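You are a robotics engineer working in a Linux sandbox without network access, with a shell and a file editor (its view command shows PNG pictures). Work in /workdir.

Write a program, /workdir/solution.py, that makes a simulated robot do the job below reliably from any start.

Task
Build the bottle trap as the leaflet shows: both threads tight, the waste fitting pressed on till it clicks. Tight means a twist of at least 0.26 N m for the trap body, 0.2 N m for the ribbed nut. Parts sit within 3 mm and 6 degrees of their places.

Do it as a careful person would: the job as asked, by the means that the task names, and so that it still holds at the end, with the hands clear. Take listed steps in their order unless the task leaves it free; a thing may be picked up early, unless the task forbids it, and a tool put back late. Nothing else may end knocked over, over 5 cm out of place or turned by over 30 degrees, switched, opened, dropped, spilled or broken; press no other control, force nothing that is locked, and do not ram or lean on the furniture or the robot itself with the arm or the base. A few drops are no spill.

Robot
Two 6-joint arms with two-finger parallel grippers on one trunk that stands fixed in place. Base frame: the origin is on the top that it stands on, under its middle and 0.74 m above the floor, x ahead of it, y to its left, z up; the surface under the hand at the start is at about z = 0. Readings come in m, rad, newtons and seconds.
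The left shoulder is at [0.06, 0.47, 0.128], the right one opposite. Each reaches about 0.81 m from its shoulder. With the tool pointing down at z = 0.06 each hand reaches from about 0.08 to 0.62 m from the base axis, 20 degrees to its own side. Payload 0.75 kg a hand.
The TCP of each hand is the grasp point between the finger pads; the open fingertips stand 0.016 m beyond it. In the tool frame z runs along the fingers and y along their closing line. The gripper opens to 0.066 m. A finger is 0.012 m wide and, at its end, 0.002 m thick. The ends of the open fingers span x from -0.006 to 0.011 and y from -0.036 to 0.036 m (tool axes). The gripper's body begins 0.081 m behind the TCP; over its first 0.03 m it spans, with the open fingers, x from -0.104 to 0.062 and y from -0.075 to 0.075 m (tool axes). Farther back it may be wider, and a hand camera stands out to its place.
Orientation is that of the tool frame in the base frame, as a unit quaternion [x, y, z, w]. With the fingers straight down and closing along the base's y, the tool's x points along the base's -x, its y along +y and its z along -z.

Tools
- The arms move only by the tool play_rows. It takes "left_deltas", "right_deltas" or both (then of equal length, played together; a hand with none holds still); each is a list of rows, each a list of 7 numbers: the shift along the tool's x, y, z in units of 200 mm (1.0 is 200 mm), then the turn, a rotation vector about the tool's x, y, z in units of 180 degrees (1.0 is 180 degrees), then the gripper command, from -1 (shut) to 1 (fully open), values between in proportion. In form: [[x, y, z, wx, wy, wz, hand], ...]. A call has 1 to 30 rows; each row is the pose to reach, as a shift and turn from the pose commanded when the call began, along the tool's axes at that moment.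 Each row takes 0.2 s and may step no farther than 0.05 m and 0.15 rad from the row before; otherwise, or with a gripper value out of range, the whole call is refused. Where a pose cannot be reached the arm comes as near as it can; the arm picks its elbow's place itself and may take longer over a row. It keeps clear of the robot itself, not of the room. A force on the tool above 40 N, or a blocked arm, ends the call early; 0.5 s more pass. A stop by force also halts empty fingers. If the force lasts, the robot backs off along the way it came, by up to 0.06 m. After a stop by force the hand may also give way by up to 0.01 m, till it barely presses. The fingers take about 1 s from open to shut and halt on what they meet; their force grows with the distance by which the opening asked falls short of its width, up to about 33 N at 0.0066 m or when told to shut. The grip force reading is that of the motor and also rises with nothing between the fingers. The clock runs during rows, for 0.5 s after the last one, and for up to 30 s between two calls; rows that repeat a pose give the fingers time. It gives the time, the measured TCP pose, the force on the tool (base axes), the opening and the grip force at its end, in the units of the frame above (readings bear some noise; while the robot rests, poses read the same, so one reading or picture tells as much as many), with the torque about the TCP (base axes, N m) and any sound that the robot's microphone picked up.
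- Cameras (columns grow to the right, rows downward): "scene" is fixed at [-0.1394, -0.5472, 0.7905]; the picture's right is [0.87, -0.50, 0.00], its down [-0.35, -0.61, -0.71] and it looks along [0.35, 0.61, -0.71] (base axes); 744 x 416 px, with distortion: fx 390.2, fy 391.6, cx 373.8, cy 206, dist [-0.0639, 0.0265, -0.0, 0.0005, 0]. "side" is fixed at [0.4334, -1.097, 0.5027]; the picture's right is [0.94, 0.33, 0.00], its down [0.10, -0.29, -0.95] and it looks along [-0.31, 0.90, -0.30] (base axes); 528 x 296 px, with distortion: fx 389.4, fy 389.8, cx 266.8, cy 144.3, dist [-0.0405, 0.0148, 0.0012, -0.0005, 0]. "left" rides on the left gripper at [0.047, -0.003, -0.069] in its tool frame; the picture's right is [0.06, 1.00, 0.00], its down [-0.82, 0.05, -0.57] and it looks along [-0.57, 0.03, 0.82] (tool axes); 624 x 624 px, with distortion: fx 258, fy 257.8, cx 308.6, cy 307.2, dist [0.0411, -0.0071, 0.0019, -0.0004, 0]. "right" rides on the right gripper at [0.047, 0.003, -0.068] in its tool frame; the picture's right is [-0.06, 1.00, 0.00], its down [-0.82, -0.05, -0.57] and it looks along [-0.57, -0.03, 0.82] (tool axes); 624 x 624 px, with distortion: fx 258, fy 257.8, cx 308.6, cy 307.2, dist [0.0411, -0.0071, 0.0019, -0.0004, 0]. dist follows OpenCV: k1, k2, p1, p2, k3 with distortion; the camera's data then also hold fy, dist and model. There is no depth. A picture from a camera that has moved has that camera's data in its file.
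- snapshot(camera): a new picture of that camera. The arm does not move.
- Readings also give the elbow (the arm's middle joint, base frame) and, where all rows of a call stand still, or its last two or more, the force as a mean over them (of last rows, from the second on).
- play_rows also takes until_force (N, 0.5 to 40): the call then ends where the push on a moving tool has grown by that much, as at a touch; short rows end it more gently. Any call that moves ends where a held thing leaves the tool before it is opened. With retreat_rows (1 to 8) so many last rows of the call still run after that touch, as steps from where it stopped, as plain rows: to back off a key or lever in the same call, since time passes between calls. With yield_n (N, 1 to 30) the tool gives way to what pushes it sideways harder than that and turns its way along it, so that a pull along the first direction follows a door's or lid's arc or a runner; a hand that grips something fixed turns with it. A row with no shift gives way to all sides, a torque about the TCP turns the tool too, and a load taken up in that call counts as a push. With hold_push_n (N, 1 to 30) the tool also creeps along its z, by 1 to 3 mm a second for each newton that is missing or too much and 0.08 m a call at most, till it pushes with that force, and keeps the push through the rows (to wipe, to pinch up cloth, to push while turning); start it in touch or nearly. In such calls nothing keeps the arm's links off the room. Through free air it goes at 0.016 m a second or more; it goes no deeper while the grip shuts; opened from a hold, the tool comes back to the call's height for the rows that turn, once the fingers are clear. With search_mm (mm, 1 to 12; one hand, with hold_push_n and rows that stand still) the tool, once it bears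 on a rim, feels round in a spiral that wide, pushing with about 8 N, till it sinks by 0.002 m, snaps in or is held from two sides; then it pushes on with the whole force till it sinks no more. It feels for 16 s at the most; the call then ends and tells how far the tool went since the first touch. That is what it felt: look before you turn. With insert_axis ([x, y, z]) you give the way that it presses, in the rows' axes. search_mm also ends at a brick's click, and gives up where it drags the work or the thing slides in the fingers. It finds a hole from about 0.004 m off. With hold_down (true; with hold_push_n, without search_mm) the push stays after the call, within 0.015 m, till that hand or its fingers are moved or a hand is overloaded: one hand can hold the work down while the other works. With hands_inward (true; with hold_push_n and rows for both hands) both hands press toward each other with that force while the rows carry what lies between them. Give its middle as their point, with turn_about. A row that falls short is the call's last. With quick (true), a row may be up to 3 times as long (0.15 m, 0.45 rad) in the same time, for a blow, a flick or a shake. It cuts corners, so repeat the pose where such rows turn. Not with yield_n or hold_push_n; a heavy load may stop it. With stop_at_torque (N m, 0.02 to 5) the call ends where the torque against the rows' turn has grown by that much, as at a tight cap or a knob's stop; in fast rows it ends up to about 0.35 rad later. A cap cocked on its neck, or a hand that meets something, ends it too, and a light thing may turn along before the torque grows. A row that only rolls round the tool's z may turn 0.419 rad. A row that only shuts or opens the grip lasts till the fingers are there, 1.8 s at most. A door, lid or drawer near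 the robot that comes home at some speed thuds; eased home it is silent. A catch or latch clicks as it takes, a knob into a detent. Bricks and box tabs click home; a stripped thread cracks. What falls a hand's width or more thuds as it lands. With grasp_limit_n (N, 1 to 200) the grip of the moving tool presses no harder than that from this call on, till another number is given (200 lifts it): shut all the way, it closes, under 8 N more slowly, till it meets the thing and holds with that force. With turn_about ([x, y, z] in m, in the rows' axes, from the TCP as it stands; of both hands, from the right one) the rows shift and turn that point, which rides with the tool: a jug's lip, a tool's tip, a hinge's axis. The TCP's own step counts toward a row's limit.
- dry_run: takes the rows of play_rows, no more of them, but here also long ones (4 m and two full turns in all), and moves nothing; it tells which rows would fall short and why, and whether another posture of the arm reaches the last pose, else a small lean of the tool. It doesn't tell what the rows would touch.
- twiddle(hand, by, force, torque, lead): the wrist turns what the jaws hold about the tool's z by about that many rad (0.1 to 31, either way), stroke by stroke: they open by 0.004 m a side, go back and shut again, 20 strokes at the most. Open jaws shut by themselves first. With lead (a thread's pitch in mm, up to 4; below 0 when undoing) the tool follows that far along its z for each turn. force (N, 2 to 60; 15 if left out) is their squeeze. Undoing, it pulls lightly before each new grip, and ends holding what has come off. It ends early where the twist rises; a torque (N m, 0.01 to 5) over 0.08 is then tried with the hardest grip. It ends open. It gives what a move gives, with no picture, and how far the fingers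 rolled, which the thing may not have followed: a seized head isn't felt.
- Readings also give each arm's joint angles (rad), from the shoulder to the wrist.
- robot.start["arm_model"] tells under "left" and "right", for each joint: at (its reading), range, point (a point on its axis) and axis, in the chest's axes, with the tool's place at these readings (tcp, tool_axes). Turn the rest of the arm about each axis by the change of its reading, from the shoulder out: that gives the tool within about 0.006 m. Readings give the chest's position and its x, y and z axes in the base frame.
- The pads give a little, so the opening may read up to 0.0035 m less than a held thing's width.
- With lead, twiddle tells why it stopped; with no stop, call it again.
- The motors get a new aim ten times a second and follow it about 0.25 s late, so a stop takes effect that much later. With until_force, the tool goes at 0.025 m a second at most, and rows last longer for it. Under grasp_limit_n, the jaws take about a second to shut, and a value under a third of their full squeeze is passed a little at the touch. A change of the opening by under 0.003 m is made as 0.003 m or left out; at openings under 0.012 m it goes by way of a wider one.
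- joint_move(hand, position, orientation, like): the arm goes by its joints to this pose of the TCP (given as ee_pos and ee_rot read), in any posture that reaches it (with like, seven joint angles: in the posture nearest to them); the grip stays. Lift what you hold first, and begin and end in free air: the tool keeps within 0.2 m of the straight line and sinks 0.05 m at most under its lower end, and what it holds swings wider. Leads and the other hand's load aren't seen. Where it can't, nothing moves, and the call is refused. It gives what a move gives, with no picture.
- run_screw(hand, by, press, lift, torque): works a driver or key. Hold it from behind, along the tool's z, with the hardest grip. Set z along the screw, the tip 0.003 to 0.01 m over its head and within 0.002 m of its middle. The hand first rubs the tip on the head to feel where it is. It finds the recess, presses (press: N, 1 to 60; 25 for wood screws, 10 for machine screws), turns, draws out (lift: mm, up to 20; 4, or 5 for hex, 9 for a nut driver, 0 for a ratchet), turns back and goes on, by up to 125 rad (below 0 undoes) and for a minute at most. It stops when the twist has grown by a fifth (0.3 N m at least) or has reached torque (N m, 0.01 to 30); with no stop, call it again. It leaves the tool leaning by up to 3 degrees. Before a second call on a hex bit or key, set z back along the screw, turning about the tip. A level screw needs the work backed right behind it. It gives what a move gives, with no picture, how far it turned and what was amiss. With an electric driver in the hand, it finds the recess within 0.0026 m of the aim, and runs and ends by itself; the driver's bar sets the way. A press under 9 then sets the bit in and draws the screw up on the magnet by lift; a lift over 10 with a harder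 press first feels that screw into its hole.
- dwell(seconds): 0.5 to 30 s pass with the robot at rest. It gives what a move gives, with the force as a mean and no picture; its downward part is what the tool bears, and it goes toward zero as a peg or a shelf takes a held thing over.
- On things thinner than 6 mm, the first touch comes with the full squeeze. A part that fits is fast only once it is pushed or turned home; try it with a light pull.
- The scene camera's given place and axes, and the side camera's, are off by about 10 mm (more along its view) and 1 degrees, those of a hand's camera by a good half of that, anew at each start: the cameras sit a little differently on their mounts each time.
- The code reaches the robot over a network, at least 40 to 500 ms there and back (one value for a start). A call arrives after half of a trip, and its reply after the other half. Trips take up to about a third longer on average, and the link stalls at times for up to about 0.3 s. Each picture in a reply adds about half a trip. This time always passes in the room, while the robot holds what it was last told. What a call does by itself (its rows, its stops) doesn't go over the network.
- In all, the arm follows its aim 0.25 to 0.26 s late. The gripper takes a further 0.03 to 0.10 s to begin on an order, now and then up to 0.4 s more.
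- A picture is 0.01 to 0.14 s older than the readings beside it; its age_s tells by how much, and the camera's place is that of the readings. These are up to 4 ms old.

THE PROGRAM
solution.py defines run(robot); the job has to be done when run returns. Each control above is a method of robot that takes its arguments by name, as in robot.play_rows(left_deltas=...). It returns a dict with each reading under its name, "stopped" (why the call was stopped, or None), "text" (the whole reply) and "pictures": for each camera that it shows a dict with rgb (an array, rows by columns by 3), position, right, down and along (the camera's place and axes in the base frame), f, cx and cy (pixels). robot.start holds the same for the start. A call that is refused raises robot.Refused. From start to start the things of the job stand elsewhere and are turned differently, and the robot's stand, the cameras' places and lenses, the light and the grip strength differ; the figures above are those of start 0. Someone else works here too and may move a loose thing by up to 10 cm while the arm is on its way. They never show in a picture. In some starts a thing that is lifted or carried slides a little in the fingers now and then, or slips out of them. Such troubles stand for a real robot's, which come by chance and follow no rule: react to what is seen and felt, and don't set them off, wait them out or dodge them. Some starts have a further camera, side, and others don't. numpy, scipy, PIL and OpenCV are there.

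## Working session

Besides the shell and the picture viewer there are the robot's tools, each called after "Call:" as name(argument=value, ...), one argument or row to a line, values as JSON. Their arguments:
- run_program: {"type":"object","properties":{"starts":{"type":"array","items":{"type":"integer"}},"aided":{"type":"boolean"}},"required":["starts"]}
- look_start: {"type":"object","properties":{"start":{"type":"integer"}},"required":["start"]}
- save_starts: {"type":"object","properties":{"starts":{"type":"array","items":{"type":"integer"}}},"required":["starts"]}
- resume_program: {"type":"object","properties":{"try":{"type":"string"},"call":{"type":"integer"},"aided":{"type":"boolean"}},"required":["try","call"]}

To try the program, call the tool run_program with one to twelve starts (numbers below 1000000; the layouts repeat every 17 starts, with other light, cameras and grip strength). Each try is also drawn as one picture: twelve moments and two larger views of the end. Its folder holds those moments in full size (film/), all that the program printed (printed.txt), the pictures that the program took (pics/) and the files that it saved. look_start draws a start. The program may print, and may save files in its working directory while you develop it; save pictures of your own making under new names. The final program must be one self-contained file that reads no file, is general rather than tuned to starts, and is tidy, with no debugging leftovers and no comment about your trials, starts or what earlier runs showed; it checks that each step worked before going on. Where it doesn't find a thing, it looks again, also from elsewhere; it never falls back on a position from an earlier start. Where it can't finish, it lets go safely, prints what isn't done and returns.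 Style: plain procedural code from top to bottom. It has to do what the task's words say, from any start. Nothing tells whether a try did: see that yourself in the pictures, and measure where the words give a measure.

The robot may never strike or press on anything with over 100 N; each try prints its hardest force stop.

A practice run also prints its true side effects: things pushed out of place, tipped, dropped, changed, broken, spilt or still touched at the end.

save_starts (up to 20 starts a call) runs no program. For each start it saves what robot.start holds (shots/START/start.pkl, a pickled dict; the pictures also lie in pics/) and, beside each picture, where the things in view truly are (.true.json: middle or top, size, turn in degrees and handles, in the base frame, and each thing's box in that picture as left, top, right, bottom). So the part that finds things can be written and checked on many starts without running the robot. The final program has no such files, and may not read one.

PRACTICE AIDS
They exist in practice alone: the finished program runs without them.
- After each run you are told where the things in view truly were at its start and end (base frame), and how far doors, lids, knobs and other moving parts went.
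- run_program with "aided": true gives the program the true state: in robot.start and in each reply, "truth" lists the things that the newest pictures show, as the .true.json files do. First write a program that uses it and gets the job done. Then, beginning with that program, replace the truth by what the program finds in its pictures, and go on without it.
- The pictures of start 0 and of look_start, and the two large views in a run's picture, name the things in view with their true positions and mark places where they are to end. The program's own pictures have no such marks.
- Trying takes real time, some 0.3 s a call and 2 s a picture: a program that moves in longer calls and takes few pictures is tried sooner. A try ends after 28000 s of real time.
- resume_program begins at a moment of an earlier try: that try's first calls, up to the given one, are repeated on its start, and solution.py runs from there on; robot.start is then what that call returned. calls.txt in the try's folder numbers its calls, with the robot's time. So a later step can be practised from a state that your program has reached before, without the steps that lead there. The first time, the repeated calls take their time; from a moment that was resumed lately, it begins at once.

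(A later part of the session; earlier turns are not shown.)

Call:
run_program(
  starts=[21,22,31,32,33,35,23,27],
  aided=true,
)

```text
start 21: the program crashed; ended at 556 s after 261 calls; force stops 0; side effects: none; picture: runs/044_start21/film.png
truly, at the start (base frame, m): sediment cup middle [0.113, -0.007, 0.024], turned -108.0 degrees; sealing ring middle [0.082, 0.202, 0.014], turned -81.0 degrees; dip tube middle [0.249, 0.252, 0.067], turned 18.0 degrees; rubber washer middle [0.084, -0.189, 0.015], turned -98.0 degrees; waste strainer middle [0.235, -0.31, 0.021], turned -53.0 degrees; trap body middle [0.172, 0.243, 0.043], turned -81.0 degrees; ribbed nut middle [0.237, -0.196, 0.017], turned 81.0 degrees; waste fitting middle [0.159, -0.194, 0.027], turned -29.0 degrees; trap leaflet middle [0.462, 0.017, 0.133], turned -98.0 degrees; trap parts tray middle [0.152, 0.212, 0.009], turned -81.0 degrees; waste parts tray middle [0.147, -0.243, 0.007], turned -98.0 degrees
truly, at the end (base frame, m): sediment cup middle [0.172, -0.011, 0.024], turned -4.0 degrees; sealing ring middle [0.172, -0.011, 0.038], turned 100.0 degrees; dip tube middle [0.249, 0.252, 0.067], turned 18.0 degrees; rubber washer middle [0.084, -0.189, 0.015], turned -98.0 degrees; waste strainer middle [0.235, -0.31, 0.021], turned -53.0 degrees; trap body middle [0.159, -0.011, 0.084], turned 178.0 degrees; ribbed nut middle [0.237, -0.196, 0.017], turned 81.0 degrees; waste fitting middle [0.159, -0.194, 0.027], turned -29.0 degrees; waste parts tray middle [0.147, -0.243, 0.007], turned -98.0 degrees; trap parts tray middle [0.152, 0.212, 0.009], turned -81.0 degrees
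368 0.56
   sight stack [164.5   0.4   1.3] moved [ 0.  -0.1  0.3] tilt [0. 0.] 0.72
   TRUTH body [0.157, -0.012, 0.09] yaw -126.0 tilt 1 [0.05, 0.129] 
   TRUTH cup [0.165, -0.001, 0.024] yaw -106.0 tilt 0 [0.0, 0.048] 
   TRUTH tube [0.249, 0.252, 0.067] yaw 18.0 tilt 0 [0.004, 0.129] 
   entered -0.0 -0.0
   rests -0.0
#230 478s  left p [164.7   0.2 127.8] z [0.  0.9] q5 -0.05 F [2.3, -6.5, 0.2] T [0.09, 0.14, 0.02] w 0.0368 g 33.0
#231 480s pressed left p [164.9   0.6 127.7] z [-0.  1.] q5 -0.05 F [0.2, -2.1, 20.4] T [-0.31, -0.01, 0.02] w 0.0368 g 32.8
#232 483s rolled left p [165.6   0.5 125.1] z [0. 1.] q5 2.84 F [0.0, 5.7, 14.5] T [-0.45, -0.01, 0.1] w 0.0368 g 33.5
   sunk 2.6 2.9
   TRUTH body [0.171, 0.013, 0.084] yaw 70.0 tilt 0 [0.045, 0.123] 
   TRUTH cup [0.166, 0.0, 0.024] yaw -110.0 tilt 0 [0.0, 0.048] 
   gauge body [166.2  -3.7  44.1] moved [ 1.7 -4.  -3.2] 0.23
Trouble: the body is not on its thread
      at screw_on_body > regrip > need call 238
   sight stack [170.3  -8.    1.3] moved [ 5.8 -8.3  0. ] tilt [0. 0.] 0.35
Trouble: the stack is not where it was
      at screw_on_body > hover > sight > need call 243
cpu 41
Traceback (most recent call last):
  File "solution.py", line 1632, in run
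    try: _run(robot)
         ~~~~^^^^^^^
  File "solution.py", line 1573, in run
    if not complete(step):
           ~~~~~~~~^^^^^^
  File "solution.py", line 1562, in complete
    if attempt(step):
       ~~~~~~~^^^^^^
  File "solution.py", line 1551, in attempt
    action()
    ~~~~~~^^
  File "solution.py", line 1420, in screw_on_body
    hand = bring('body')
  File "solution.py", line 1328, in bring
    ready(name)
    ~~~~~^^^^^^
  File "solution.py", line 1209, in ready
    seek(part)
    ~~~~^^^^^^
  File "solution.py", line 1015, in seek
    T, share = find(name, views[-10:], S['things'])
               ~~~~^^^^^^^^^^^^^^^^^^^^^^^^^^^^^^^^
  File "solution.py", line 752, in find
    guesses = standing_guesses(name, views) + (lying_guesses(name, views) if name == 'body' else [])
              ~~~~~~~~~~~~~~~~^^^^^^^^^^^^^
  File "solution.py", line 648, in standing_guesses
    top = max(z for _, z in SECTIONS[name]) if name != 'strainer' else SECTIONS[name][2][1]
                            ~~~~~~~~^^^^^^
KeyError: 'stack'

start 22: the program ran to its end; ended at 901 s after 513 calls; force stops 0; side effects: none; picture: runs/044_start22/film.png
truly, at the start (base frame, m): sediment cup middle [0.101, 0.011, 0.024], turned -77.0 degrees; sealing ring middle [0.04, 0.226, 0.014], turned -84.0 degrees; dip tube middle [0.213, 0.241, 0.067], turned -133.0 degrees; rubber washer middle [0.084, -0.204, 0.015], turned -75.0 degrees; waste strainer middle [0.248, -0.213, 0.021], turned -100.0 degrees; trap body middle [0.132, 0.262, 0.043], turned -84.0 degrees; ribbed nut middle [0.123, -0.297, 0.017], turned -86.0 degrees; waste fitting middle [0.158, -0.183, 0.027], turned 138.0 degrees; trap leaflet middle [0.482, 0.052, 0.133], turned -77.0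 degrees; waste parts tray middle [0.163, -0.229, 0.007], turned -75.0 degrees; trap parts tray middle [0.11, 0.233, 0.009], turned -84.0 degrees
truly, at the end (base frame, m): sediment cup middle [0.17, 0.001, 0.024], turned 12.0 degrees; sealing ring middle [0.17, 0.001, 0.038], turned 30.0 degrees; dip tube middle [0.171, 0.001, 0.111], turned -64.0 degrees; rubber washer middle [0.085, -0.207, 0.015], turned -69.0 degrees; waste strainer middle [0.248, -0.213, 0.021], turned -100.0 degrees; trap body middle [0.175, -0.012, 0.079], turned -71.0 degrees; ribbed nut middle [0.123, -0.297, 0.017], turned -86.0 degrees; waste fitting middle [0.158, -0.183, 0.027], turned 138.0 degrees; waste parts tray middle [0.163, -0.229, 0.007], turned -75.0 degrees; trap parts tray middle [0.11, 0.233, 0.009], turned -84.0 degrees
] tilt [-18.9  -0.2] moved [8.3 0.8 9.2] w 0.0379 0.35
Trouble: the washer is not in the fingers
      at <lambda> > drop_in > bring > take > grasp > need call 395
   flat [ 4.  -3.2 19.1] 0.18 0.18
   held washer [ 8.3 -0.1 24.6] tilt [-20.2  -0.6] moved [ 8.5 -0.1  9.7] w 0.0379 0.32
  sought washer [  81.9 -205.9   12.3] 1.0 0.85
   side [167.6   2.6   0.8] moved [2.8 1.5 1. ] tilt [-0.2 -0.2] 0.82 room 15.0
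   side miss [-0.   0.5 -2.3]
#436 760s steady left p [167.3  -0.2  85.4] z [ 12.1 -56. ] q5 -0.07 F [-0.3, 3.2, -0.8] T [-0.06, -0.02, 0.02] w 0.0516 g 32.6
   axes washer yaw -50 z [ 0.  0. -1.] merit 18.3
   sight washer [  82.3 -205.7   11.7] moved [ 0.3  0.2 -0.6] tilt [0. 0.] 0.77
   near [('nut', 192, 0.73), ('fitting', 325, 0.72), ('strainer', 66, 0.62), ('stack', 153, 0.41)]
   sight washer [  82.3 -205.4   11.5] moved [-0.   0.3 -0.2] tilt [0. 0.] 0.82
#445 772s shut right p [  82.6 -205.9   26.1] z [-0.  -0.1] q5 0.88 F [-0.9, 0.3, 6.5] T [-0.33, 0.01, -0.08] w 0.0379 g 0.0
   flat [ 4.3 -3.2 19.4] 0.19 0.19
   held washer [ 8.   1.2 24.2] tilt [-18.7   0.3] moved [7.8 1.3 8.6] w 0.0379 0.34
Trouble: the washer is not in the fingers
      at <lambda> > drop_in > bring > take > grasp > need call 448
   flat [ 3.8 -0.1 20.1] 0.19 0.19
   held washer [ 8.5  1.  24.2] tilt [-19.6   0.1] moved [8.2 1.  8.6] w 0.0379 0.35
  sought washer [  82.6 -206.8   12.1] 1.0 0.86
   side [167.6   1.3   0.7] moved [2.7 0.1 1. ] tilt [-0.3 -0.2] 0.82 room 15.0
   side miss [ 1.3 -0.4 -1.6]
#487 853s steady left p [167.8  -0.7  86.5] z [ 12.8 -55.8] q5 -0.06 F [-1.3, 3.5, -1.6] T [-0.4, -0.05, 0.01] w 0.0518 g 32.5
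   axes washer yaw -50 z [ 0.  0. -1.] merit 18.3
   sight washer [  82.7 -206.7   11.6] moved [ 0.1  0.1 -0.4] tilt [0. 0.] 0.79
   near [('nut', 183, 0.72), ('fitting', 329, 0.71), ('strainer', 57, 0.62), ('stack', 156, 0.39)]
   sight washer [  82.9 -206.6   11.5] moved [ 0.2  0.1 -0.1] tilt [0. 0.] 0.81
#501 874s shut right p [  83.2 -205.8   27.3] z [-0.2 -0.3] q5 0.87 F [1.1, -1.8, -1.0] T [0.01, 0.09, -0.04] w 0.0379 g 0.1
   flat [ 3.9 -2.4 20. ] 0.19 0.2
   held washer [ 8.3  1.5 24.8] tilt [-19.5   0. ] moved [8.2 1.5 9. ] w 0.0379 0.35
Trouble: the washer is not in the fingers
      at <lambda> > drop_in > bring > take > grasp > need call 504
   flat [ 4.  -2.4 20.1] 0.19 0.19
   held washer [ 8.6  0.9 25.4] tilt [-19.1  -1. ] moved [8.6 0.9 9.6] w 0.0379 0.34
Not done: the washer, the ribbed nut, the waste fitting, the strainer
cpu 55

start 31: the program ran to its end; ended at 1004 s after 522 calls; force stops 0; side effects: none; picture: runs/044_start31/film.png
truly, at the start (base frame, m): sediment cup middle [0.108, 0.023, 0.024], turned -95.0 degrees; sealing ring middle [0.049, 0.209, 0.014], turned -65.0 degrees; dip tube middle [0.201, 0.276, 0.067], turned 33.0 degrees; rubber washer middle [0.03, -0.186, 0.015], turned -80.0 degrees; waste strainer middle [0.12, -0.273, 0.021], turned 14.0 degrees; trap body middle [0.124, 0.274, 0.043], turned -65.0 degrees; ribbed nut middle [0.054, -0.268, 0.017], turned -80.0 degrees; waste fitting middle [0.221, -0.231, 0.027], turned 15.0 degrees; trap leaflet middle [0.46, 0.03, 0.133], turned -88.0 degrees; waste parts tray middle [0.107, -0.218, 0.007], turned -80.0 degrees; trap parts tray middle [0.113, 0.239, 0.009], turned -65.0 degrees
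truly, at the end (base frame, m): sediment cup middle [0.159, 0.004, 0.024], turned -8.0 degrees; sealing ring middle [0.159, 0.005, 0.038], turned 29.0 degrees; dip tube middle [0.159, 0.004, 0.111], turned 98.0 degrees; rubber washer middle [0.031, -0.193, 0.015], turned -83.0 degrees; waste strainer middle [0.12, -0.273, 0.021], turned 14.0 degrees; trap body middle [0.163, -0.008, 0.079], turned -71.0 degrees; ribbed nut middle [0.054, -0.268, 0.017], turned -80.0 degrees; waste fitting middle [0.221, -0.231, 0.027], turned 15.0 degrees; trap parts tray middle [0.113, 0.239, 0.009], turned -65.0 degrees; waste parts tray middle [0.107, -0.218, 0.007], turned -80.0 degrees
4] 0.27 0.27
   held washer [ 7.6 -0.5 23.4] tilt [-13.5   0.5] moved [ 8.1 -0.5  8.6] w 0.0386 0.37
Trouble: the washer is not in the fingers
      at <lambda> > drop_in > bring > take > grasp > need call 406
   flat [ 3.6  0.9 18.6] 0.24 0.25
   held washer [ 7.1 -0.7 23.7] tilt [-18.5   1.1] moved [ 7.6 -0.6  8.9] w 0.0386 0.38
  sought washer [  30.7 -191.5   12.2] 1.0 0.84
   side [161.6   1.6   0. ] moved [-0.3 -0.6  0.2] tilt [-0.2 -0.4] 0.71 room 15.0
   side miss [-1.1  0.3  0.1]
#446 850s steady left p [161.    0.9  84. ] z [ 11.6 -56.1] q5 -0.02 F [-0.2, 0.8, 0.1] T [-0.41, -0.11, 0.04] w 0.0522 g 33.3
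   axes washer yaw -80 z [ 0.  0. -1.] merit 10.3
   sight washer [  31.2 -192.1   11.6] moved [ 0.4 -0.6 -0.7] tilt [0. 0.] 0.8
   near [('nut', 152, 0.72), ('fitting', 154, 0.69), ('stack', 74, 0.24)]
   sight washer [  31.4 -191.9   11. ] moved [ 0.3  0.3 -0.5] tilt [0. 0.] 0.81
#455 864s shut right p [  31.7 -192.2   25.7] z [-0.1 -0.2] q5 1.45 F [0.3, -0.2, 4.8] T [-0.22, -0.01, 0.02] w 0.0386 g 0.0
   flat [ 4.3 -1.5 19.5] 0.26 0.26
   held washer [ 5.9 -1.2 25.7] tilt [-8.1 -0.1] moved [ 5.5 -1.2  9.9] w 0.0386 0.41
Trouble: the washer is not in the fingers
      at <lambda> > drop_in > bring > take > grasp > need call 458
   flat [ 4.4 -4.  20. ] 0.24 0.24
   held washer [ 9.3  0.2 24.1] tilt [-18.9   0.5] moved [9.  0.2 8.2] w 0.0386 0.37
  sought washer [  30.4 -192.5   12.1] 1.0 0.83
   side [161.3   1.1   0.1] moved [-0.7 -1.   0.3] tilt [-0.2 -0.1] 0.73 room 15.0
   side miss [ 0.6 -0.3 -1.5]
#499 956s steady left p [161.6  -0.5  85.3] z [ 11.6 -56.1] q5 -0.03 F [-0.8, 1.3, 0.2] T [-0.06, -0.04, 0.06] w 0.0516 g 33.0
   axes washer yaw -80 z [ 0.  0. -1.] merit 9.5
   sight washer [  31.1 -193.3   11.4] moved [ 0.8 -0.8 -0.6] tilt [0. 0.] 0.8
   near [('nut', 150, 0.73), ('fitting', 159, 0.7), ('stack', 73, 0.2)]
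   sight washer [  31.4 -193.    11. ] moved [ 0.3  0.2 -0.4] tilt [0. 0.] 0.8
#510 974s shut right p [  31.2 -192.4   27. ] z [-0.2 -0.4] q5 1.44 F [0.3, 3.6, -0.2] T [-0.33, 0.08, -0.05] w 0.0386 g 0.0
   flat [ 3.7 -3.7 20. ] 0.25 0.25
   held washer [ 8.   1.4 24.6] tilt [-14.3  -1. ] moved [8.4 1.3 8.7] w 0.0386 0.37
Trouble: the washer is not in the fingers
      at <lambda> > drop_in > bring > take > grasp > need call 513
   flat [ 3.7 -3.2 19.8] 0.26 0.27
   held washer [ 9.2 -0.3 24.9] tilt [-24.3  -0.8] moved [ 9.6 -0.4  9. ] w 0.0386 0.32
Not done: the washer, the ribbed nut, the waste fitting, the strainer
cpu 59

start 32: the program ran to its end; ended at 929 s after 509 calls; force stops 0; side effects: none; picture: runs/044_start32/film.png
truly, at the start (base frame, m): sediment cup middle [0.12, 0.002, 0.024], turned -109.0 degrees; sealing ring middle [0.055, 0.229, 0.014], turned -73.0 degrees; dip tube middle [0.212, 0.321, 0.067], turned -62.0 degrees; rubber washer middle [0.066, -0.195, 0.015], turned -102.0 degrees; waste strainer middle [0.205, -0.323, 0.021], turned -146.0 degrees; trap body middle [0.139, 0.282, 0.043], turned -73.0 degrees; ribbed nut middle [0.106, -0.269, 0.017], turned 163.0 degrees; waste fitting middle [0.219, -0.231, 0.027], turned -15.0 degrees; waste parts tray middle [0.125, -0.254, 0.007], turned -102.0 degrees; trap leaflet middle [0.412, 0.055, 0.133], turned -88.0 degrees; trap parts tray middle [0.122, 0.249, 0.009], turned -73.0 degrees
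truly, at the end (base frame, m): sediment cup middle [0.159, -0.001, 0.024], turned 21.0 degrees; sealing ring middle [0.159, -0.002, 0.038], turned 63.0 degrees; dip tube middle [0.159, -0.002, 0.111], turned -7.0 degrees; rubber washer middle [0.066, -0.196, 0.015], turned -105.0 degrees; waste strainer middle [0.205, -0.323, 0.021], turned -146.0 degrees; trap body middle [0.163, -0.014, 0.079], turned -73.0 degrees; ribbed nut middle [0.106, -0.269, 0.017], turned 163.0 degrees; waste fitting middle [0.219, -0.231, 0.027], turned -15.0 degrees; waste parts tray middle [0.125, -0.254, 0.007], turned -102.0 degrees; trap parts tray middle [0.122, 0.249, 0.009], turned -73.0 degrees
2] q5 -1.07 F [-0.2, 3.5, -3.2] T [-0.12, -0.06, 0.01] w 0.0386 g 0.2
   flat [ 3.9 -2.4 18.1] 0.16 0.16
   held washer [ 8.7 -2.6 23.9] tilt [-19.8   0.2] moved [ 8.8 -2.5  8.8] w 0.0386 0.34
Trouble: the washer is not in the fingers
      at <lambda> > drop_in > bring > take > grasp > need call 395
   flat [ 4.  -2.6 19.5] 0.16 0.16
   held washer [ 8.8 -1.8 24.6] tilt [-24.4   0.5] moved [ 8.9 -1.8  9.4] w 0.0386 0.36
  sought washer [  73.9 -196.4   11.3] 1.0 0.85
   side [167.1  -1.7  -0.1] moved [ 1.6 -2.2 -0.3] tilt [-0.3  0.1] 0.82 room 15.0
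   side miss [-0.1 -0.3 -1. ]
#434 780s steady left p [167.2  -2.9  84.7] z [ 12.7 -55.9] q5 -0.01 F [-1.5, -0.6, 0.0] T [-0.42, -0.12, 0.06] w 0.0519 g 33.1
   axes washer yaw 60 z [ 0.  0. -1.] merit 17.9
   sight washer [  74.2 -196.4   11. ] moved [ 0.4 -0.  -0.3] tilt [0. 0.] 0.8
   near [('nut', 127, 0.67)]
   sight washer [  74.  -196.4   10.9] moved [-0.2  0.  -0.1] tilt [0. 0.] 0.76
#446 799s shut right p [  74.  -196.2   27.3] z [ 0.2 -0.2] q5 -1.06 F [0.4, 4.4, -0.4] T [-0.38, -0.09, 0.04] w 0.0386 g 0.0
   flat [ 3.7 -1.9 20.3] 0.17 0.17
   held washer [ 9.2  0.2 25.1] tilt [-24.  -0.] moved [9.6 0.2 8.9] w 0.0386 0.32
Trouble: the washer is not in the fingers
      at <lambda> > drop_in > bring > take > grasp > need call 449
   flat [ 3.8 -0.8 20.2] 0.15 0.16
   held washer [ 9.6 -1.7 24.5] tilt [-23.4  -0.4] moved [10.  -1.6  8.3] w 0.0386 0.36
  sought washer [  73.6 -196.6   10.4] 1.0 0.86
   side [167.6  -0.7  -0.1] moved [ 2.1 -1.1 -0.3] tilt [-0.2 -0. ] 0.81 room 15.0
   side miss [-0.9 -0.3 -1.2]
#487 882s steady left p [168.   -1.9  84.2] z [ 12.6 -55.9] q5 -0.02 F [0.2, 0.8, 0.6] T [-0.01, 0.03, -0.05] w 0.0521 g 33.4
   axes washer yaw 60 z [ 0.  0. -1.] merit 17.9
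   sight washer [  73.8 -196.6   10.6] moved [ 0.2 -0.   0.2] tilt [0. 0.] 0.78
   near [('nut', 126, 0.67)]
   sight washer [  73.9 -196.6   10.7] moved [ 0.1 -0.   0.1] tilt [0. 0.] 0.8
#497 899s shut right p [  74.2 -196.5   26.6] z [0.3 0.2] q5 -1.06 F [-0.2, 3.5, -1.2] T [-0.39, -0.04, 0.01] w 0.0386 g 0.0
   flat [ 3.6 -2.5 20.4] 0.2 0.2
   held washer [ 6.8  2.4 25.4] tilt [-20.3  -0.3] moved [7.3 2.3 9.5] w 0.0386 0.33
Trouble: the washer is not in the fingers
      at <lambda> > drop_in > bring > take > grasp > need call 500
   flat [ 3.7 -0.9 20.4] 0.17 0.17
   held washer [ 9.   1.4 25. ] tilt [-24.1  -0.2] moved [9.5 1.4 9.1] w 0.0386 0.34
Not done: the washer, the ribbed nut, the waste fitting, the strainer
cpu 58

start 33: the program ran to its end; ended at 909 s after 517 calls; force stops 0; side effects: none; picture: runs/044_start33/film.png
truly, at the start (base frame, m): sediment cup middle [0.128, 0.032, 0.024], turned -86.0 degrees; sealing ring middle [0.034, 0.25, 0.014], turned -96.0 degrees; dip tube middle [0.211, 0.203, 0.067], turned -21.0 degrees; rubber washer middle [0.04, -0.177, 0.015], turned -88.0 degrees; waste strainer middle [0.167, -0.263, 0.021], turned -88.0 degrees; trap body middle [0.131, 0.267, 0.043], turned -96.0 degrees; ribbed nut middle [0.018, -0.296, 0.017], turned -131.0 degrees; waste fitting middle [0.22, -0.148, 0.027], turned 151.0 degrees; trap leaflet middle [0.441, 0.082, 0.133], turned -81.0 degrees; waste parts tray middle [0.111, -0.22, 0.007], turned -88.0 degrees; trap parts tray middle [0.103, 0.243, 0.009], turned -96.0 degrees
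truly, at the end (base frame, m): sediment cup middle [0.164, 0.001, 0.024], turned -11.0 degrees; sealing ring middle [0.165, 0.001, 0.038], turned 28.0 degrees; dip tube middle [0.164, 0.001, 0.111], turned 50.0 degrees; rubber washer middle [0.039, -0.176, 0.015], turned -86.0 degrees; waste strainer middle [0.167, -0.263, 0.021], turned -88.0 degrees; trap body middle [0.168, -0.012, 0.079], turned -76.0 degrees; ribbed nut middle [0.018, -0.296, 0.017], turned -131.0 degrees; waste fitting middle [0.22, -0.148, 0.027], turned 151.0 degrees; trap parts tray middle [0.103, 0.243, 0.009], turned -96.0 degrees; waste parts tray middle [0.111, -0.22, 0.007], turned -88.0 degrees
 T [0.3, 0.05, -0.04] w 0.0386 g 0.1
   flat [ 3.4 -2.5 18.8] 0.17 0.16
   held washer [ 7.  -1.3 24.4] tilt [-8.4  0.5] moved [ 7.1 -1.3  9.5] w 0.0386 0.32
Trouble: the washer is not in the fingers
      at <lambda> > drop_in > bring > take > grasp > need call 401
   flat [ 4.  -2.5 19.1] 0.16 0.16
   held washer [ 7.3 -1.6 24.4] tilt [-8.6 -0.4] moved [ 7.4 -1.6  9.5] w 0.0386 0.32
  sought washer [  40.4 -176.5   11.2] 1.0 0.82
   side [166.2   3.2  -0.1] moved [1.7 1.1 0.2] tilt [-0.4 -0.2] 0.72 room 15.0
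   side miss [-2.   0.4 -2.3]
#439 761s steady left p [165.8   0.2  83.6] z [ 12.3 -56. ] q5 -0.02 F [-1.0, 3.9, -0.1] T [0.08, 0.1, 0.0] w 0.0519 g 32.7
   axes washer yaw 70 z [ 0.  0. -1.] merit 17.6
   sight washer [  40.7 -177.3   11.6] moved [ 0.3 -0.8  0.4] tilt [0. 0.] 0.75
   near [('nut', 90, 0.63)]
   sight washer [  40.9 -177.5   11.8] moved [ 0.1 -0.2  0.3] tilt [0. 0.] 0.77
#455 787s shut right p [  40.6 -176.4   28.1] z [-0.9  0.8] q5 -1.29 F [-1.1, 3.6, -0.5] T [-0.28, -0.05, 0.07] w 0.0386 g 0.1
   flat [-3.9 -3.2 14.2] 0.13 0.13
   held washer [ 7.   2.2 25.8] tilt [-8.8  0.5] moved [6.9 2.1 9.8] w 0.0386 0.36
Trouble: the washer is not in the fingers
      at <lambda> > drop_in > bring > take > grasp > need call 458
   flat [-4.1 -2.3 11.4] 0.2 0.2
   held washer [ 7.3  2.1 25.9] tilt [-9.3 -1. ] moved [7.1 2.  9.9] w 0.0386 0.32
  sought washer [  41.  -176.4   12.7] 1.0 0.8
   side [166.2   1.1   0.1] moved [ 1.8 -1.   0.4] tilt [-0.2 -0.1] 0.71 room 15.0
   side miss [ 0.6 -0.6 -1.6]
#496 868s steady left p [166.9  -0.6  85.3] z [ 12.5 -55.9] q5 -0.01 F [-1.4, 2.7, 0.1] T [-0.18, 0.01, 0.02] w 0.0519 g 32.9
   axes washer yaw -70 z [ 0.  0. -1.] merit 17.6
   sight washer [  41.8 -176.4   12.3] moved [ 0.8  0.  -0.4] tilt [0. 0.] 0.78
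   near [('nut', 105, 0.68), ('fitting', 179, 0.67), ('stack', 179, 0.33)]
   sight washer [  41.9 -176.2   12.1] moved [ 0.1  0.1 -0.2] tilt [0. 0.] 0.8
#505 882s shut right p [  42.4 -177.    26.4] z [-0.  -0.1] q5 1.16 F [-1.0, -1.8, 3.8] T [0.04, 0.01, -0.05] w 0.0386 g 0.0
   flat [ 4.4 -1.4 16.4] 0.16 0.16
   held washer [ 6.9 -1.2 24.6] tilt [-7.3  0.1] moved [ 6.8 -1.2  9.3] w 0.0386 0.36
Trouble: the washer is not in the fingers
      at <lambda> > drop_in > bring > take > grasp > need call 508
   flat [ 4.2 -2.5 16.8] 0.16 0.17
   held washer [ 7.  -1.8 25.2] tilt [-7.5 -0.2] moved [ 6.9 -1.8  9.9] w 0.0386 0.35
Not done: the washer, the ribbed nut, the waste fitting, the strainer
cpu 56

start 35: the program crashed; ended at 469 s after 254 calls; force stops 0; side effects: none; picture: runs/044_start35/film.png
truly, at the start (base frame, m): sediment cup middle [0.13, 0.021, 0.024], turned -118.0 degrees; sealing ring middle [0.088, 0.196, 0.014], turned -75.0 degrees; dip tube middle [0.266, 0.19, 0.067], turned 166.0 degrees; rubber washer middle [0.072, -0.211, 0.015], turned -75.0 degrees; waste strainer middle [0.185, -0.273, 0.021], turned -108.0 degrees; trap body middle [0.173, 0.245, 0.043], turned -75.0 degrees; ribbed nut middle [0.103, -0.291, 0.017], turned -75.0 degrees; waste fitting middle [0.199, -0.183, 0.027], turned -75.0 degrees; trap leaflet middle [0.481, -0.027, 0.133], turned -92.0 degrees; trap parts tray middle [0.156, 0.213, 0.009], turned -75.0 degrees; waste parts tray middle [0.151, -0.237, 0.007], turned -75.0 degrees
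truly, at the end (base frame, m): sediment cup middle [0.175, -0.006, 0.024], turned 58.0 degrees; sealing ring middle [0.175, -0.007, 0.038], turned 121.0 degrees; dip tube middle [0.266, 0.19, 0.067], turned 166.0 degrees; rubber washer middle [0.072, -0.211, 0.015], turned -75.0 degrees; waste strainer middle [0.185, -0.273, 0.021], turned -108.0 degrees; trap body middle [0.174, -0.019, 0.081], turned -94.0 degrees; ribbed nut middle [0.103, -0.291, 0.017], turned -75.0 degrees; waste fitting middle [0.199, -0.183, 0.027], turned -75.0 degrees; waste parts tray middle [0.151, -0.237, 0.007], turned -75.0 degrees; trap parts tray middle [0.156, 0.213, 0.009], turned -75.0 degrees
 p [164.9   3.6 127.6] z [0.9 0.2] q5 0.03 F [2.1, -6.2, 21.7] T [0.34, 0.19, -0.02] w 0.0369 g 32.7
#216 384s rolled left p [165.6   3.4 125.4] z [1.  0.4] q5 2.84 F [0.4, 0.4, 15.9] T [-0.15, -0.14, 0.04] w 0.0369 g 33.3
   sunk 2.2 2.82
   TRUTH body [0.163, 0.018, 0.084] yaw 109.0 tilt 0 [0.045, 0.123] 
   TRUTH cup [0.167, 0.005, 0.024] yaw -64.0 tilt 0 [0.0, 0.048] 
   gauge body [166.2   4.   44.6] moved [ 1.2  2.  -2. ] 0.63
#224 399s pressed left p [165.9   3.3 126.1] z [1.2 0. ] q5 -2.85 F [4.5, -13.7, 25.6] T [0.48, 0.11, -0.04] w 0.0372 g 33.1
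#225 404s rolled left p [166.3   3.8 121.4] z [0.9 0.7] q5 2.85 F [1.6, -9.7, 20.9] T [0.32, 0.14, 0.06] w 0.0369 g 32.5
   sunk 4.7 5.7
   TRUTH body [0.158, 0.014, 0.081] yaw 139.0 tilt 0 [0.042, 0.12] 
   TRUTH cup [0.168, 0.005, 0.024] yaw -65.0 tilt 0 [0.0, 0.048] 
   gauge body [169.3  -0.2  41.3] moved [ 3.2 -4.2 -3.4] 0.27
Trouble: the body is not on its thread
      at screw_on_body > regrip > need call 231
   sight stack [171.6  -4.3   0.6] moved [ 5.4 -8.3 -0. ] tilt [0. 0.] 0.32
Trouble: the stack is not where it was
      at screw_on_body > hover > sight > need call 236
cpu 40
Traceback (most recent call last):
  File "solution.py", line 1632, in run
    try: _run(robot)
         ~~~~^^^^^^^
  File "solution.py", line 1573, in run
    if not complete(step):
           ~~~~~~~~^^^^^^
  File "solution.py", line 1562, in complete
    if attempt(step):
       ~~~~~~~^^^^^^
  File "solution.py", line 1551, in attempt
    action()
    ~~~~~~^^
  File "solution.py", line 1420, in screw_on_body
    hand = bring('body')
  File "solution.py", line 1328, in bring
    ready(name)
    ~~~~~^^^^^^
  File "solution.py", line 1209, in ready
    seek(part)
    ~~~~^^^^^^
  File "solution.py", line 1015, in seek
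    T, share = find(name, views[-10:], S['things'])
               ~~~~^^^^^^^^^^^^^^^^^^^^^^^^^^^^^^^^
  File "solution.py", line 752, in find
    guesses = standing_guesses(name, views) + (lying_guesses(name, views) if name == 'body' else [])
              ~~~~~~~~~~~~~~~~^^^^^^^^^^^^^
  File "solution.py", line 648, in standing_guesses
    top = max(z for _, z in SECTIONS[name]) if name != 'strainer' else SECTIONS[name][2][1]
                            ~~~~~~~~^^^^^^
KeyError: 'stack'

start 23: the program ran to its end; ended at 1143 s after 673 calls; force stops 0; side effects: none; picture: runs/044_start23/film.png
truly, at the start (base frame, m): sediment cup middle [0.152, 0.042, 0.024], turned 77.0 degrees; sealing ring middle [0.173, -0.212, 0.014], turned 98.0 degrees; dip tube middle [0.098, -0.276, 0.067], turned 26.0 degrees; rubber washer middle [0.201, 0.234, 0.015], turned 100.0 degrees; waste strainer middle [0.039, 0.291, 0.021], turned -111.0 degrees; trap body middle [-0.004, -0.268, 0.031], turned -160.0 degrees; ribbed nut middle [0.188, 0.304, 0.017], turned -167.0 degrees; waste fitting middle [0.129, 0.218, 0.027], turned 1.0 degrees; waste parts tray middle [0.125, 0.267, 0.007], turned 100.0 degrees; trap parts tray middle [0.104, -0.222, 0.009], turned 98.0 degrees
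truly, at the end (base frame, m): sediment cup middle [0.169, 0.0, 0.024], turned 33.0 degrees; sealing ring middle [0.17, 0.0, 0.038], turned -39.0 degrees; dip tube middle [0.169, 0.0, 0.111], turned -71.0 degrees; rubber washer middle [0.169, 0.0, 0.124], turned 109.0 degrees; waste strainer middle [0.168, 0.0, 0.198], turned 0.0 degrees; trap body middle [0.17, 0.013, 0.079], turned 86.0 degrees; ribbed nut middle [0.169, 0.0, 0.119], turned -92.0 degrees; waste fitting middle [0.169, 0.0, 0.174], turned 89.0 degrees; waste parts tray middle [0.125, 0.267, 0.007], turned 100.0 degrees; trap parts tray middle [0.104, -0.222, 0.009], turned 98.0 degrees
 q5 -0.05 F [0.2, -0.6, 6.7] T [0.11, 0.12, -0.04] w 0.0525 g 30.9
   held fitting [-0.4 -0.1 43.5] tilt [ 0.2 -0.1] moved [-0.6 -0.1 -0.8] w 0.0525 0.7
   held fitting [-0.5 -0.  43.5] tilt [ 0.2 -0.2] moved [-0.1  0.1 -0. ] w 0.0525 0.71
   sight stack [166.1   0.3  -0.7] moved [-0.3  1.  -0.1] tilt [ 0.6 -0.9] 0.63
   TRUTH fitting [0.169, -0.003, 0.198] yaw 89.0 tilt 1 [0.175, 0.222] 
   TRUTH cup [0.169, 0.0, 0.025] yaw 33.0 tilt 1 [0.001, 0.05] 
   TRUTH tube [0.17, -0.002, 0.112] yaw -71.0 tilt 1 [0.049, 0.174] 
   entered 0.3 12.1
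   rests 0.4
#617 1044s  left p [167.1  -2.6 196.7] z [-0.6  0.7] q5 -1.62 F [5.0, -26.4, 7.9] T [0.41, 0.04, 0.0] w 0.0522 g 30.7
   sight stack [166.3  -0.2  -0.7] moved [ 0.2 -0.4  0. ] tilt [ 0.3 -0.8] 0.59
   gauge fitting [167.2  -2.2 152.8] moved [-0. -0. -0.] 0.75
   ! 628 play_rows heard: snap
   sight stack [166.3  -0.6  -0.2] moved [ 0.1 -0.4  0.4] tilt [ 0.3 -0.8] 0.6
   gauge fitting [167.   -2.5 151.2] moved [-0.1  0.1  0.4] 0.75
   TRUTH fitting [0.169, -0.003, 0.175] yaw 89.0 tilt 1 [0.151, 0.198] 
   TRUTH cup [0.169, -0.001, 0.024] yaw 33.0 tilt 1 [0.0, 0.049] 
CHECKPOINT 7 call 636 sim 1074 10:49:37
   axes strainer yaw 0 z [ 0.  0. -1.] merit 20.0
   sight strainer [ 34.1 289.4   3.9] moved [-0.3 -0.7 -0.1] tilt [0. 0.] 0.62
   near [('stack', 123, 0.63)]
   sight strainer [ 34.1 289.3   4. ] moved [ 0.  -0.   0.1] tilt [0. 0.] 0.64
#646 1090s shut left p [ 34.2 289.3  30.6] z [0.  0.1] q5 -0.06 F [-0.2, -0.7, 5.4] T [0.08, 0.03, -0.01] w 0.0116 g 30.7
   held strainer [-0.1 -0.2 26.3] tilt [0.7 0.3] moved [-0.3 -0.2 -0.6] w 0.0116 0.66
   held strainer [ 0.  -0.1 26.2] tilt [ 0.5 -0.4] moved [ 0.1  0.1 -0. ] w 0.0116 0.77
   sight stack [165.4  -0.2   0. ] moved [-1.   0.3  0.2] tilt [ 0.5 -0.8] 0.77
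   TRUTH strainer [0.169, -0.003, 0.215] yaw 0.0 tilt 1 [0.197, 0.232] 
   TRUTH cup [0.169, 0.0, 0.025] yaw 33.0 tilt 1 [0.0, 0.049] 
   TRUTH tube [0.169, -0.002, 0.111] yaw -70.0 tilt 1 [0.048, 0.174] 
   entered -0.2 5.3
   rests 0.3
#659 1109s  left p [166.8  -2.  208. ] z [-1.1  0.3] q5 -1.61 F [6.1, -26.6, 8.4] T [0.44, 0.07, 0.02] w 0.0116 g 31.0
   sight stack [166.3  -0.1   0. ] moved [ 1.   0.1 -0. ] tilt [ 0.3 -0.9] 0.59
   gauge strainer [167.   -2.8 179.5] moved [-0.2  0.1 -1.5] 0.62
   TRUTH strainer [0.169, -0.003, 0.199] yaw 0.0 tilt 1 [0.181, 0.216] 
   TRUTH cup [0.169, -0.001, 0.024] yaw 33.0 tilt 1 [0.0, 0.049] 
CHECKPOINT 8 call 667 sim 1122 10:51:48
The bottle trap is built.
cpu 78

start 27: the program ran to its end; ended at 474 s after 285 calls; force stops 1, the hardest at 46 N; side effects: trap seal is still touched; picture: runs/044_start27/film.png
truly, at the start (base frame, m): sediment cup middle [0.1, 0.007, 0.024], turned -85.0 degrees; sealing ring middle [0.036, 0.223, 0.014], turned -105.0 degrees; dip tube middle [0.046, 0.304, 0.067], turned -54.0 degrees; rubber washer middle [0.066, -0.201, 0.015], turned -91.0 degrees; waste strainer middle [0.153, -0.294, 0.021], turned 180.0 degrees; trap body middle [0.147, 0.274, 0.031], turned 91.0 degrees; ribbed nut middle [0.242, -0.311, 0.017], turned 23.0 degrees; waste fitting middle [0.239, -0.19, 0.027], turned -32.0 degrees; trap leaflet middle [0.425, 0.081, 0.133], turned -84.0 degrees; trap parts tray middle [0.103, 0.205, 0.009], turned -105.0 degrees; waste parts tray middle [0.135, -0.247, 0.007], turned -91.0 degrees
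truly, at the end (base frame, m): sediment cup middle [0.163, -0.001, 0.024], turned -28.0 degrees; sealing ring middle [0.054, 0.112, 0.067], turned -73.0 degrees; dip tube middle [0.079, 0.244, 0.023], turned 24.0 degrees; rubber washer middle [0.066, -0.201, 0.015], turned -91.0 degrees; waste strainer middle [0.153, -0.294, 0.021], turned 180.0 degrees; trap body middle [0.147, 0.275, 0.031], turned 92.0 degrees; ribbed nut middle [0.242, -0.311, 0.017], turned 23.0 degrees; waste fitting middle [0.239, -0.19, 0.027], turned -32.0 degrees; trap parts tray middle [0.104, 0.206, 0.009], turned -105.0 degrees; waste parts tray middle [0.135, -0.247, 0.007], turned -91.0 degrees; trap leaflet middle [0.425, 0.081, 0.133], turned -84.0 degrees
st pose)
   dry [189.5 -89.7  19.4] left hand would fall short: row 1, 2, 3, 4, 5, 6, 7, 8, 9, 10, 11, 12, 13, 14, 15, 16, 17, 18, 19, 20, 21, 22, 23, 24 (row 1: the arm would meet the robot's body; short by 0.022 m and 0.122 rad; another posture of the arm reaches the last pose)
   dry [169.8 -90.5  19.4] left hand would fall short: row 1, 2, 3, 4, 5, 6, 7, 8, 9, 10, 11, 12, 13, 14, 15, 16, 17, 18, 19, 20, 21, 22, 23, 24 (row 1: the arm would meet the robot's body; short by 0.021 m and 0.122 rad; another posture of the arm reaches the last pose)
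   dry [209.1 -88.8  19.4] left hand would fall short: row 1, 2, 3, 4, 5, 6, 7, 8, 9, 10, 11, 12, 13, 14, 15, 16, 17, 18, 19, 20, 21, 22, 23, 24 (row 1: the arm would meet the robot's body; short by 0.023 m and 0.122 rad; another posture of the arm reaches the last pose)
   dry [ 149.8 -109.5   19.4] left hand would fall short: row 1, 2, 3, 4, 5, 6, 7, 8, 9, 10, 11, 12, 13, 14, 15, 16, 17, 18, 19, 20, 21, 22, 23, 24 (row 1: the arm would meet the robot's body; short by 0.026 m and 0.07 rad; another posture of the arm reaches the last pose)
   dry [ 129.5 -110.4   19.4] left hand would fall short: row 1, 2, 3, 4, 5, 6, 7, 8, 9, 10, 11, 12, 13, 14, 15, 16, 17, 18, 19, 20, 21, 22, 23, 24 (row 1: the arm would meet the robot's body; short by 0.025 m and 0.052 rad; another posture of the arm reaches the last pose)
   dry [ 109.1 -111.2   19.4] left hand would fall short: row 1, 2, 3, 4, 5, 6, 7, 8, 9, 10, 11, 12, 13, 14, 15, 16, 17, 18, 19, 20, 21, 22, 23, 24 (row 1: the arm would meet the robot's body; short by 0.024 m and 0.052 rad; another posture of the arm reaches the last pose)
   dry [248.2 -67.   19.4] left hand would fall short: row 1, 2, 3, 4, 5, 6, 7 (row 1: the arm would meet the robot's body; short by 0.022 m and 0.122 rad; another posture of the arm reaches the last pose)
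   place [225. -80.   0.] 20 14.6
   travel left lack 4.1 [65.5 89.  84.2] [248.2 -67.   79.4] [-14.5  22.   22.   22.   22.   22.   22.   22.   22.   22.   -3.   22. ] [-29.1  49.8 140.6 179.8 118.6  52.9 176.9 106.5 140.6  21.6  45.    inf]
   ! 285 play_rows left hand out of reach, approached as far as the arm can: row 1 (row 1: the arm would meet the robot's body; short by 0.02 m and 0.105 rad)
Trouble: the left arm was stopped: out of reach
      at back_off > set_down > travel > swing > follow > play call 285
Not done: the sealing ring, the trap body, the dip tube, the washer, the ribbed nut, the waste fitting, the strainer
cpu 60
```

```bash
cd /workdir; grep -l grasp_limit dev/*.py dev/old/* 2>/dev/null; grep -h "grasp_limit" -r dev/*.py dev/old/* | head -5 | cut -c1-250; grep -n "washer" runs/044_start23/printed.txt | cut -c1-200; grep -A1 "shut left" runs/044_start23/printed.txt | grep -B1 "flat" | cut -c1-200; for s in 21 22 23 27 31 32 33 35; do echo == $s; grep -n "Trouble\|   ! \|CHECKPOINT" runs/044_start$s/printed.txt | cut -c1-170 | head -24; done
```

```text
2:  found washer [196.2 235.   12.1] 1.0 0.85
89:   near [('washer', 68, 0.6), ('nut', 71, 0.63), ('fitting', 123, 0.66), ('strainer', 67, 0.59), ('stack', 189, 0.78)]
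148:   axes washer yaw 70 z [ 0.  0. -1.] merit 1.0
149:   sight washer [196.3 233.6  10.9] moved [-0.3 -0.4 -0.5] tilt [0. 0.] 0.82
151:   sight washer [196.3 233.6  10.5] moved [ 0.   0.1 -0.5] tilt [0. 0.] 0.84
154:   held washer [-1.1  0.  15. ] tilt [0.2 0. ] moved [-0.5  0.  -0.6] w 0.0383 0.71
156:   held washer [-1.1  0.  15.1] tilt [0.2 0. ] moved [0.  0.  0.1] w 0.0383 0.69
158:   TRUTH washer [0.168, -0.001, 0.18] yaw 102.0 tilt 1 [0.177, 0.184] 
165:   gauge washer [167.   -0.8 117.8] moved [ 0.3 -0.  -2.6] 0.52
166:   TRUTH washer [0.168, -0.001, 0.171] yaw 106.0 tilt 19 [0.161, 0.18] 
168:Trouble: the washer is not home
174:   gauge washer [166.5  -1.1 118.2] moved [-0.1 -0.3 -2.1] 0.55
175:   TRUTH washer [0.168, -0.001, 0.171] yaw 104.0 tilt 19 [0.161, 0.18] 
#459 772s shut left p [195.9 233.9  24.8] z [ 0.1 -0.2] q5 -1.28 F [1.9, -2.3, 4.6] T [0.34, 0.24, 0.06] w 0.0383 g 0.6
   flat [-1.1  0.  15. ] 0.71 0.74
== 21
12:CHECKPOINT 0 call 125 sim 268 10:28:01
15:Trouble: the cup is not where it was
27:CHECKPOINT 1 call 175 sim 374 10:29:25
48:CHECKPOINT 2 call 208 sim 440 10:30:32
69:Trouble: the body is not on its thread
72:Trouble: the stack is not where it was
== 22
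12:CHECKPOINT 0 call 125 sim 223 10:27:25
22:CHECKPOINT 1 call 152 sim 268 10:28:09
45:CHECKPOINT 2 call 189 sim 322 10:29:14
85:CHECKPOINT 3 call 290 sim 496 10:34:15
103:CHECKPOINT 4 call 324 sim 550 10:35:07
114:Trouble: the washer is not in the fingers
129:Trouble: the washer is not in the fingers
144:Trouble: the washer is not in the fingers
159:Trouble: the washer is not in the fingers
== 23
12:CHECKPOINT 0 call 125 sim 219 10:27:16
24:CHECKPOINT 1 call 187 sim 334 10:28:58
45:CHECKPOINT 2 call 231 sim 404 10:30:19
48:Trouble: the body is not where it was
84:   ! 309 play_rows right hand out of reach, approached as far as the arm can: row 6 (row 6: the arm would meet the robot's body; short by 0.006 m and 0.052 rad)
85:Trouble: the right arm was stopped: out of reach
126:CHECKPOINT 3 call 410 sim 687 10:36:32
144:CHECKPOINT 4 call 442 sim 740 10:37:22
168:Trouble: the washer is not home
177:CHECKPOINT 5 call 500 sim 858 10:40:28
200:CHECKPOINT 6 call 595 sim 1011 10:46:57
217:   ! 628 play_rows heard: snap
222:CHECKPOINT 7 call 636 sim 1074 10:49:37
241:CHECKPOINT 8 call 667 sim 1122 10:51:48
== 27
12:CHECKPOINT 0 call 125 sim 237 10:27:34
25:CHECKPOINT 1 call 202 sim 396 10:29:55
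31:   ! 211 play_rows stopped in row 6 (left hand): the force on the tool passed its limit at 46 N (the readings are from after the stop); the commanded pose is now the m
32:Trouble: the left arm was stopped: stopped in row 6 (left hand): the force on the tool passed its limit at 46 N (the readings are from after the stop); the commanded p
42:   ! 229 play_rows left hand out of reach, approached as far as the arm can: row 6 (row 6: the arm would meet the robot's body; short by 0.006 m and 0.035 rad)
43:Trouble: the left arm was stopped: out of reach
63:   ! 247 play_rows left hand out of reach, approached as far as the arm can: row 1 (row 1: the arm would meet the robot's body; short by 0.018 m and 0.105 rad)
64:Trouble: the left arm was stopped: out of reach
85:   ! 266 play_rows left hand out of reach, approached as far as the arm can: row 1 (row 1: the arm would meet the robot's body; short by 0.019 m and 0.105 rad)
86:Trouble: the left arm was stopped: out of reach
107:   ! 285 play_rows left hand out of reach, approached as far as the arm can: row 1 (row 1: the arm would meet the robot's body; short by 0.02 m and 0.105 rad)
108:Trouble: the left arm was stopped: out of reach
== 31
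13:CHECKPOINT 0 call 125 sim 243 10:27:55
23:CHECKPOINT 1 call 152 sim 291 10:28:39
46:CHECKPOINT 2 call 186 sim 347 10:29:43
86:CHECKPOINT 3 call 292 sim 545 10:35:07
104:CHECKPOINT 4 call 333 sim 618 10:36:11
115:Trouble: the washer is not in the fingers
130:Trouble: the washer is not in the fingers
145:Trouble: the washer is not in the fingers
160:Trouble: the washer is not in the fingers
== 32
12:CHECKPOINT 0 call 125 sim 225 10:27:49
22:CHECKPOINT 1 call 156 sim 278 10:28:37
43:CHECKPOINT 2 call 190 sim 329 10:29:41
83:CHECKPOINT 3 call 285 sim 496 10:34:22
101:CHECKPOINT 4 call 316 sim 548 10:35:14
112:Trouble: the washer is not in the fingers
127:Trouble: the washer is not in the fingers
142:Trouble: the washer is not in the fingers
157:Trouble: the washer is not in the fingers
== 33
12:CHECKPOINT 0 call 125 sim 220 10:27:26
22:CHECKPOINT 1 call 153 sim 264 10:28:09
45:CHECKPOINT 2 call 187 sim 315 10:29:08
85:CHECKPOINT 3 call 296 sim 500 10:34:14
103:CHECKPOINT 4 call 328 sim 551 10:35:04
114:Trouble: the washer is not in the fingers
129:Trouble: the washer is not in the fingers
144:Trouble: the washer is not in the fingers
159:Trouble: the washer is not in the fingers
== 35
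12:CHECKPOINT 0 call 125 sim 238 10:27:55
22:CHECKPOINT 1 call 155 sim 289 10:28:40
43:CHECKPOINT 2 call 190 sim 342 10:29:44
70:Trouble: the body is not on its thread
73:Trouble: the stack is not where it was
```

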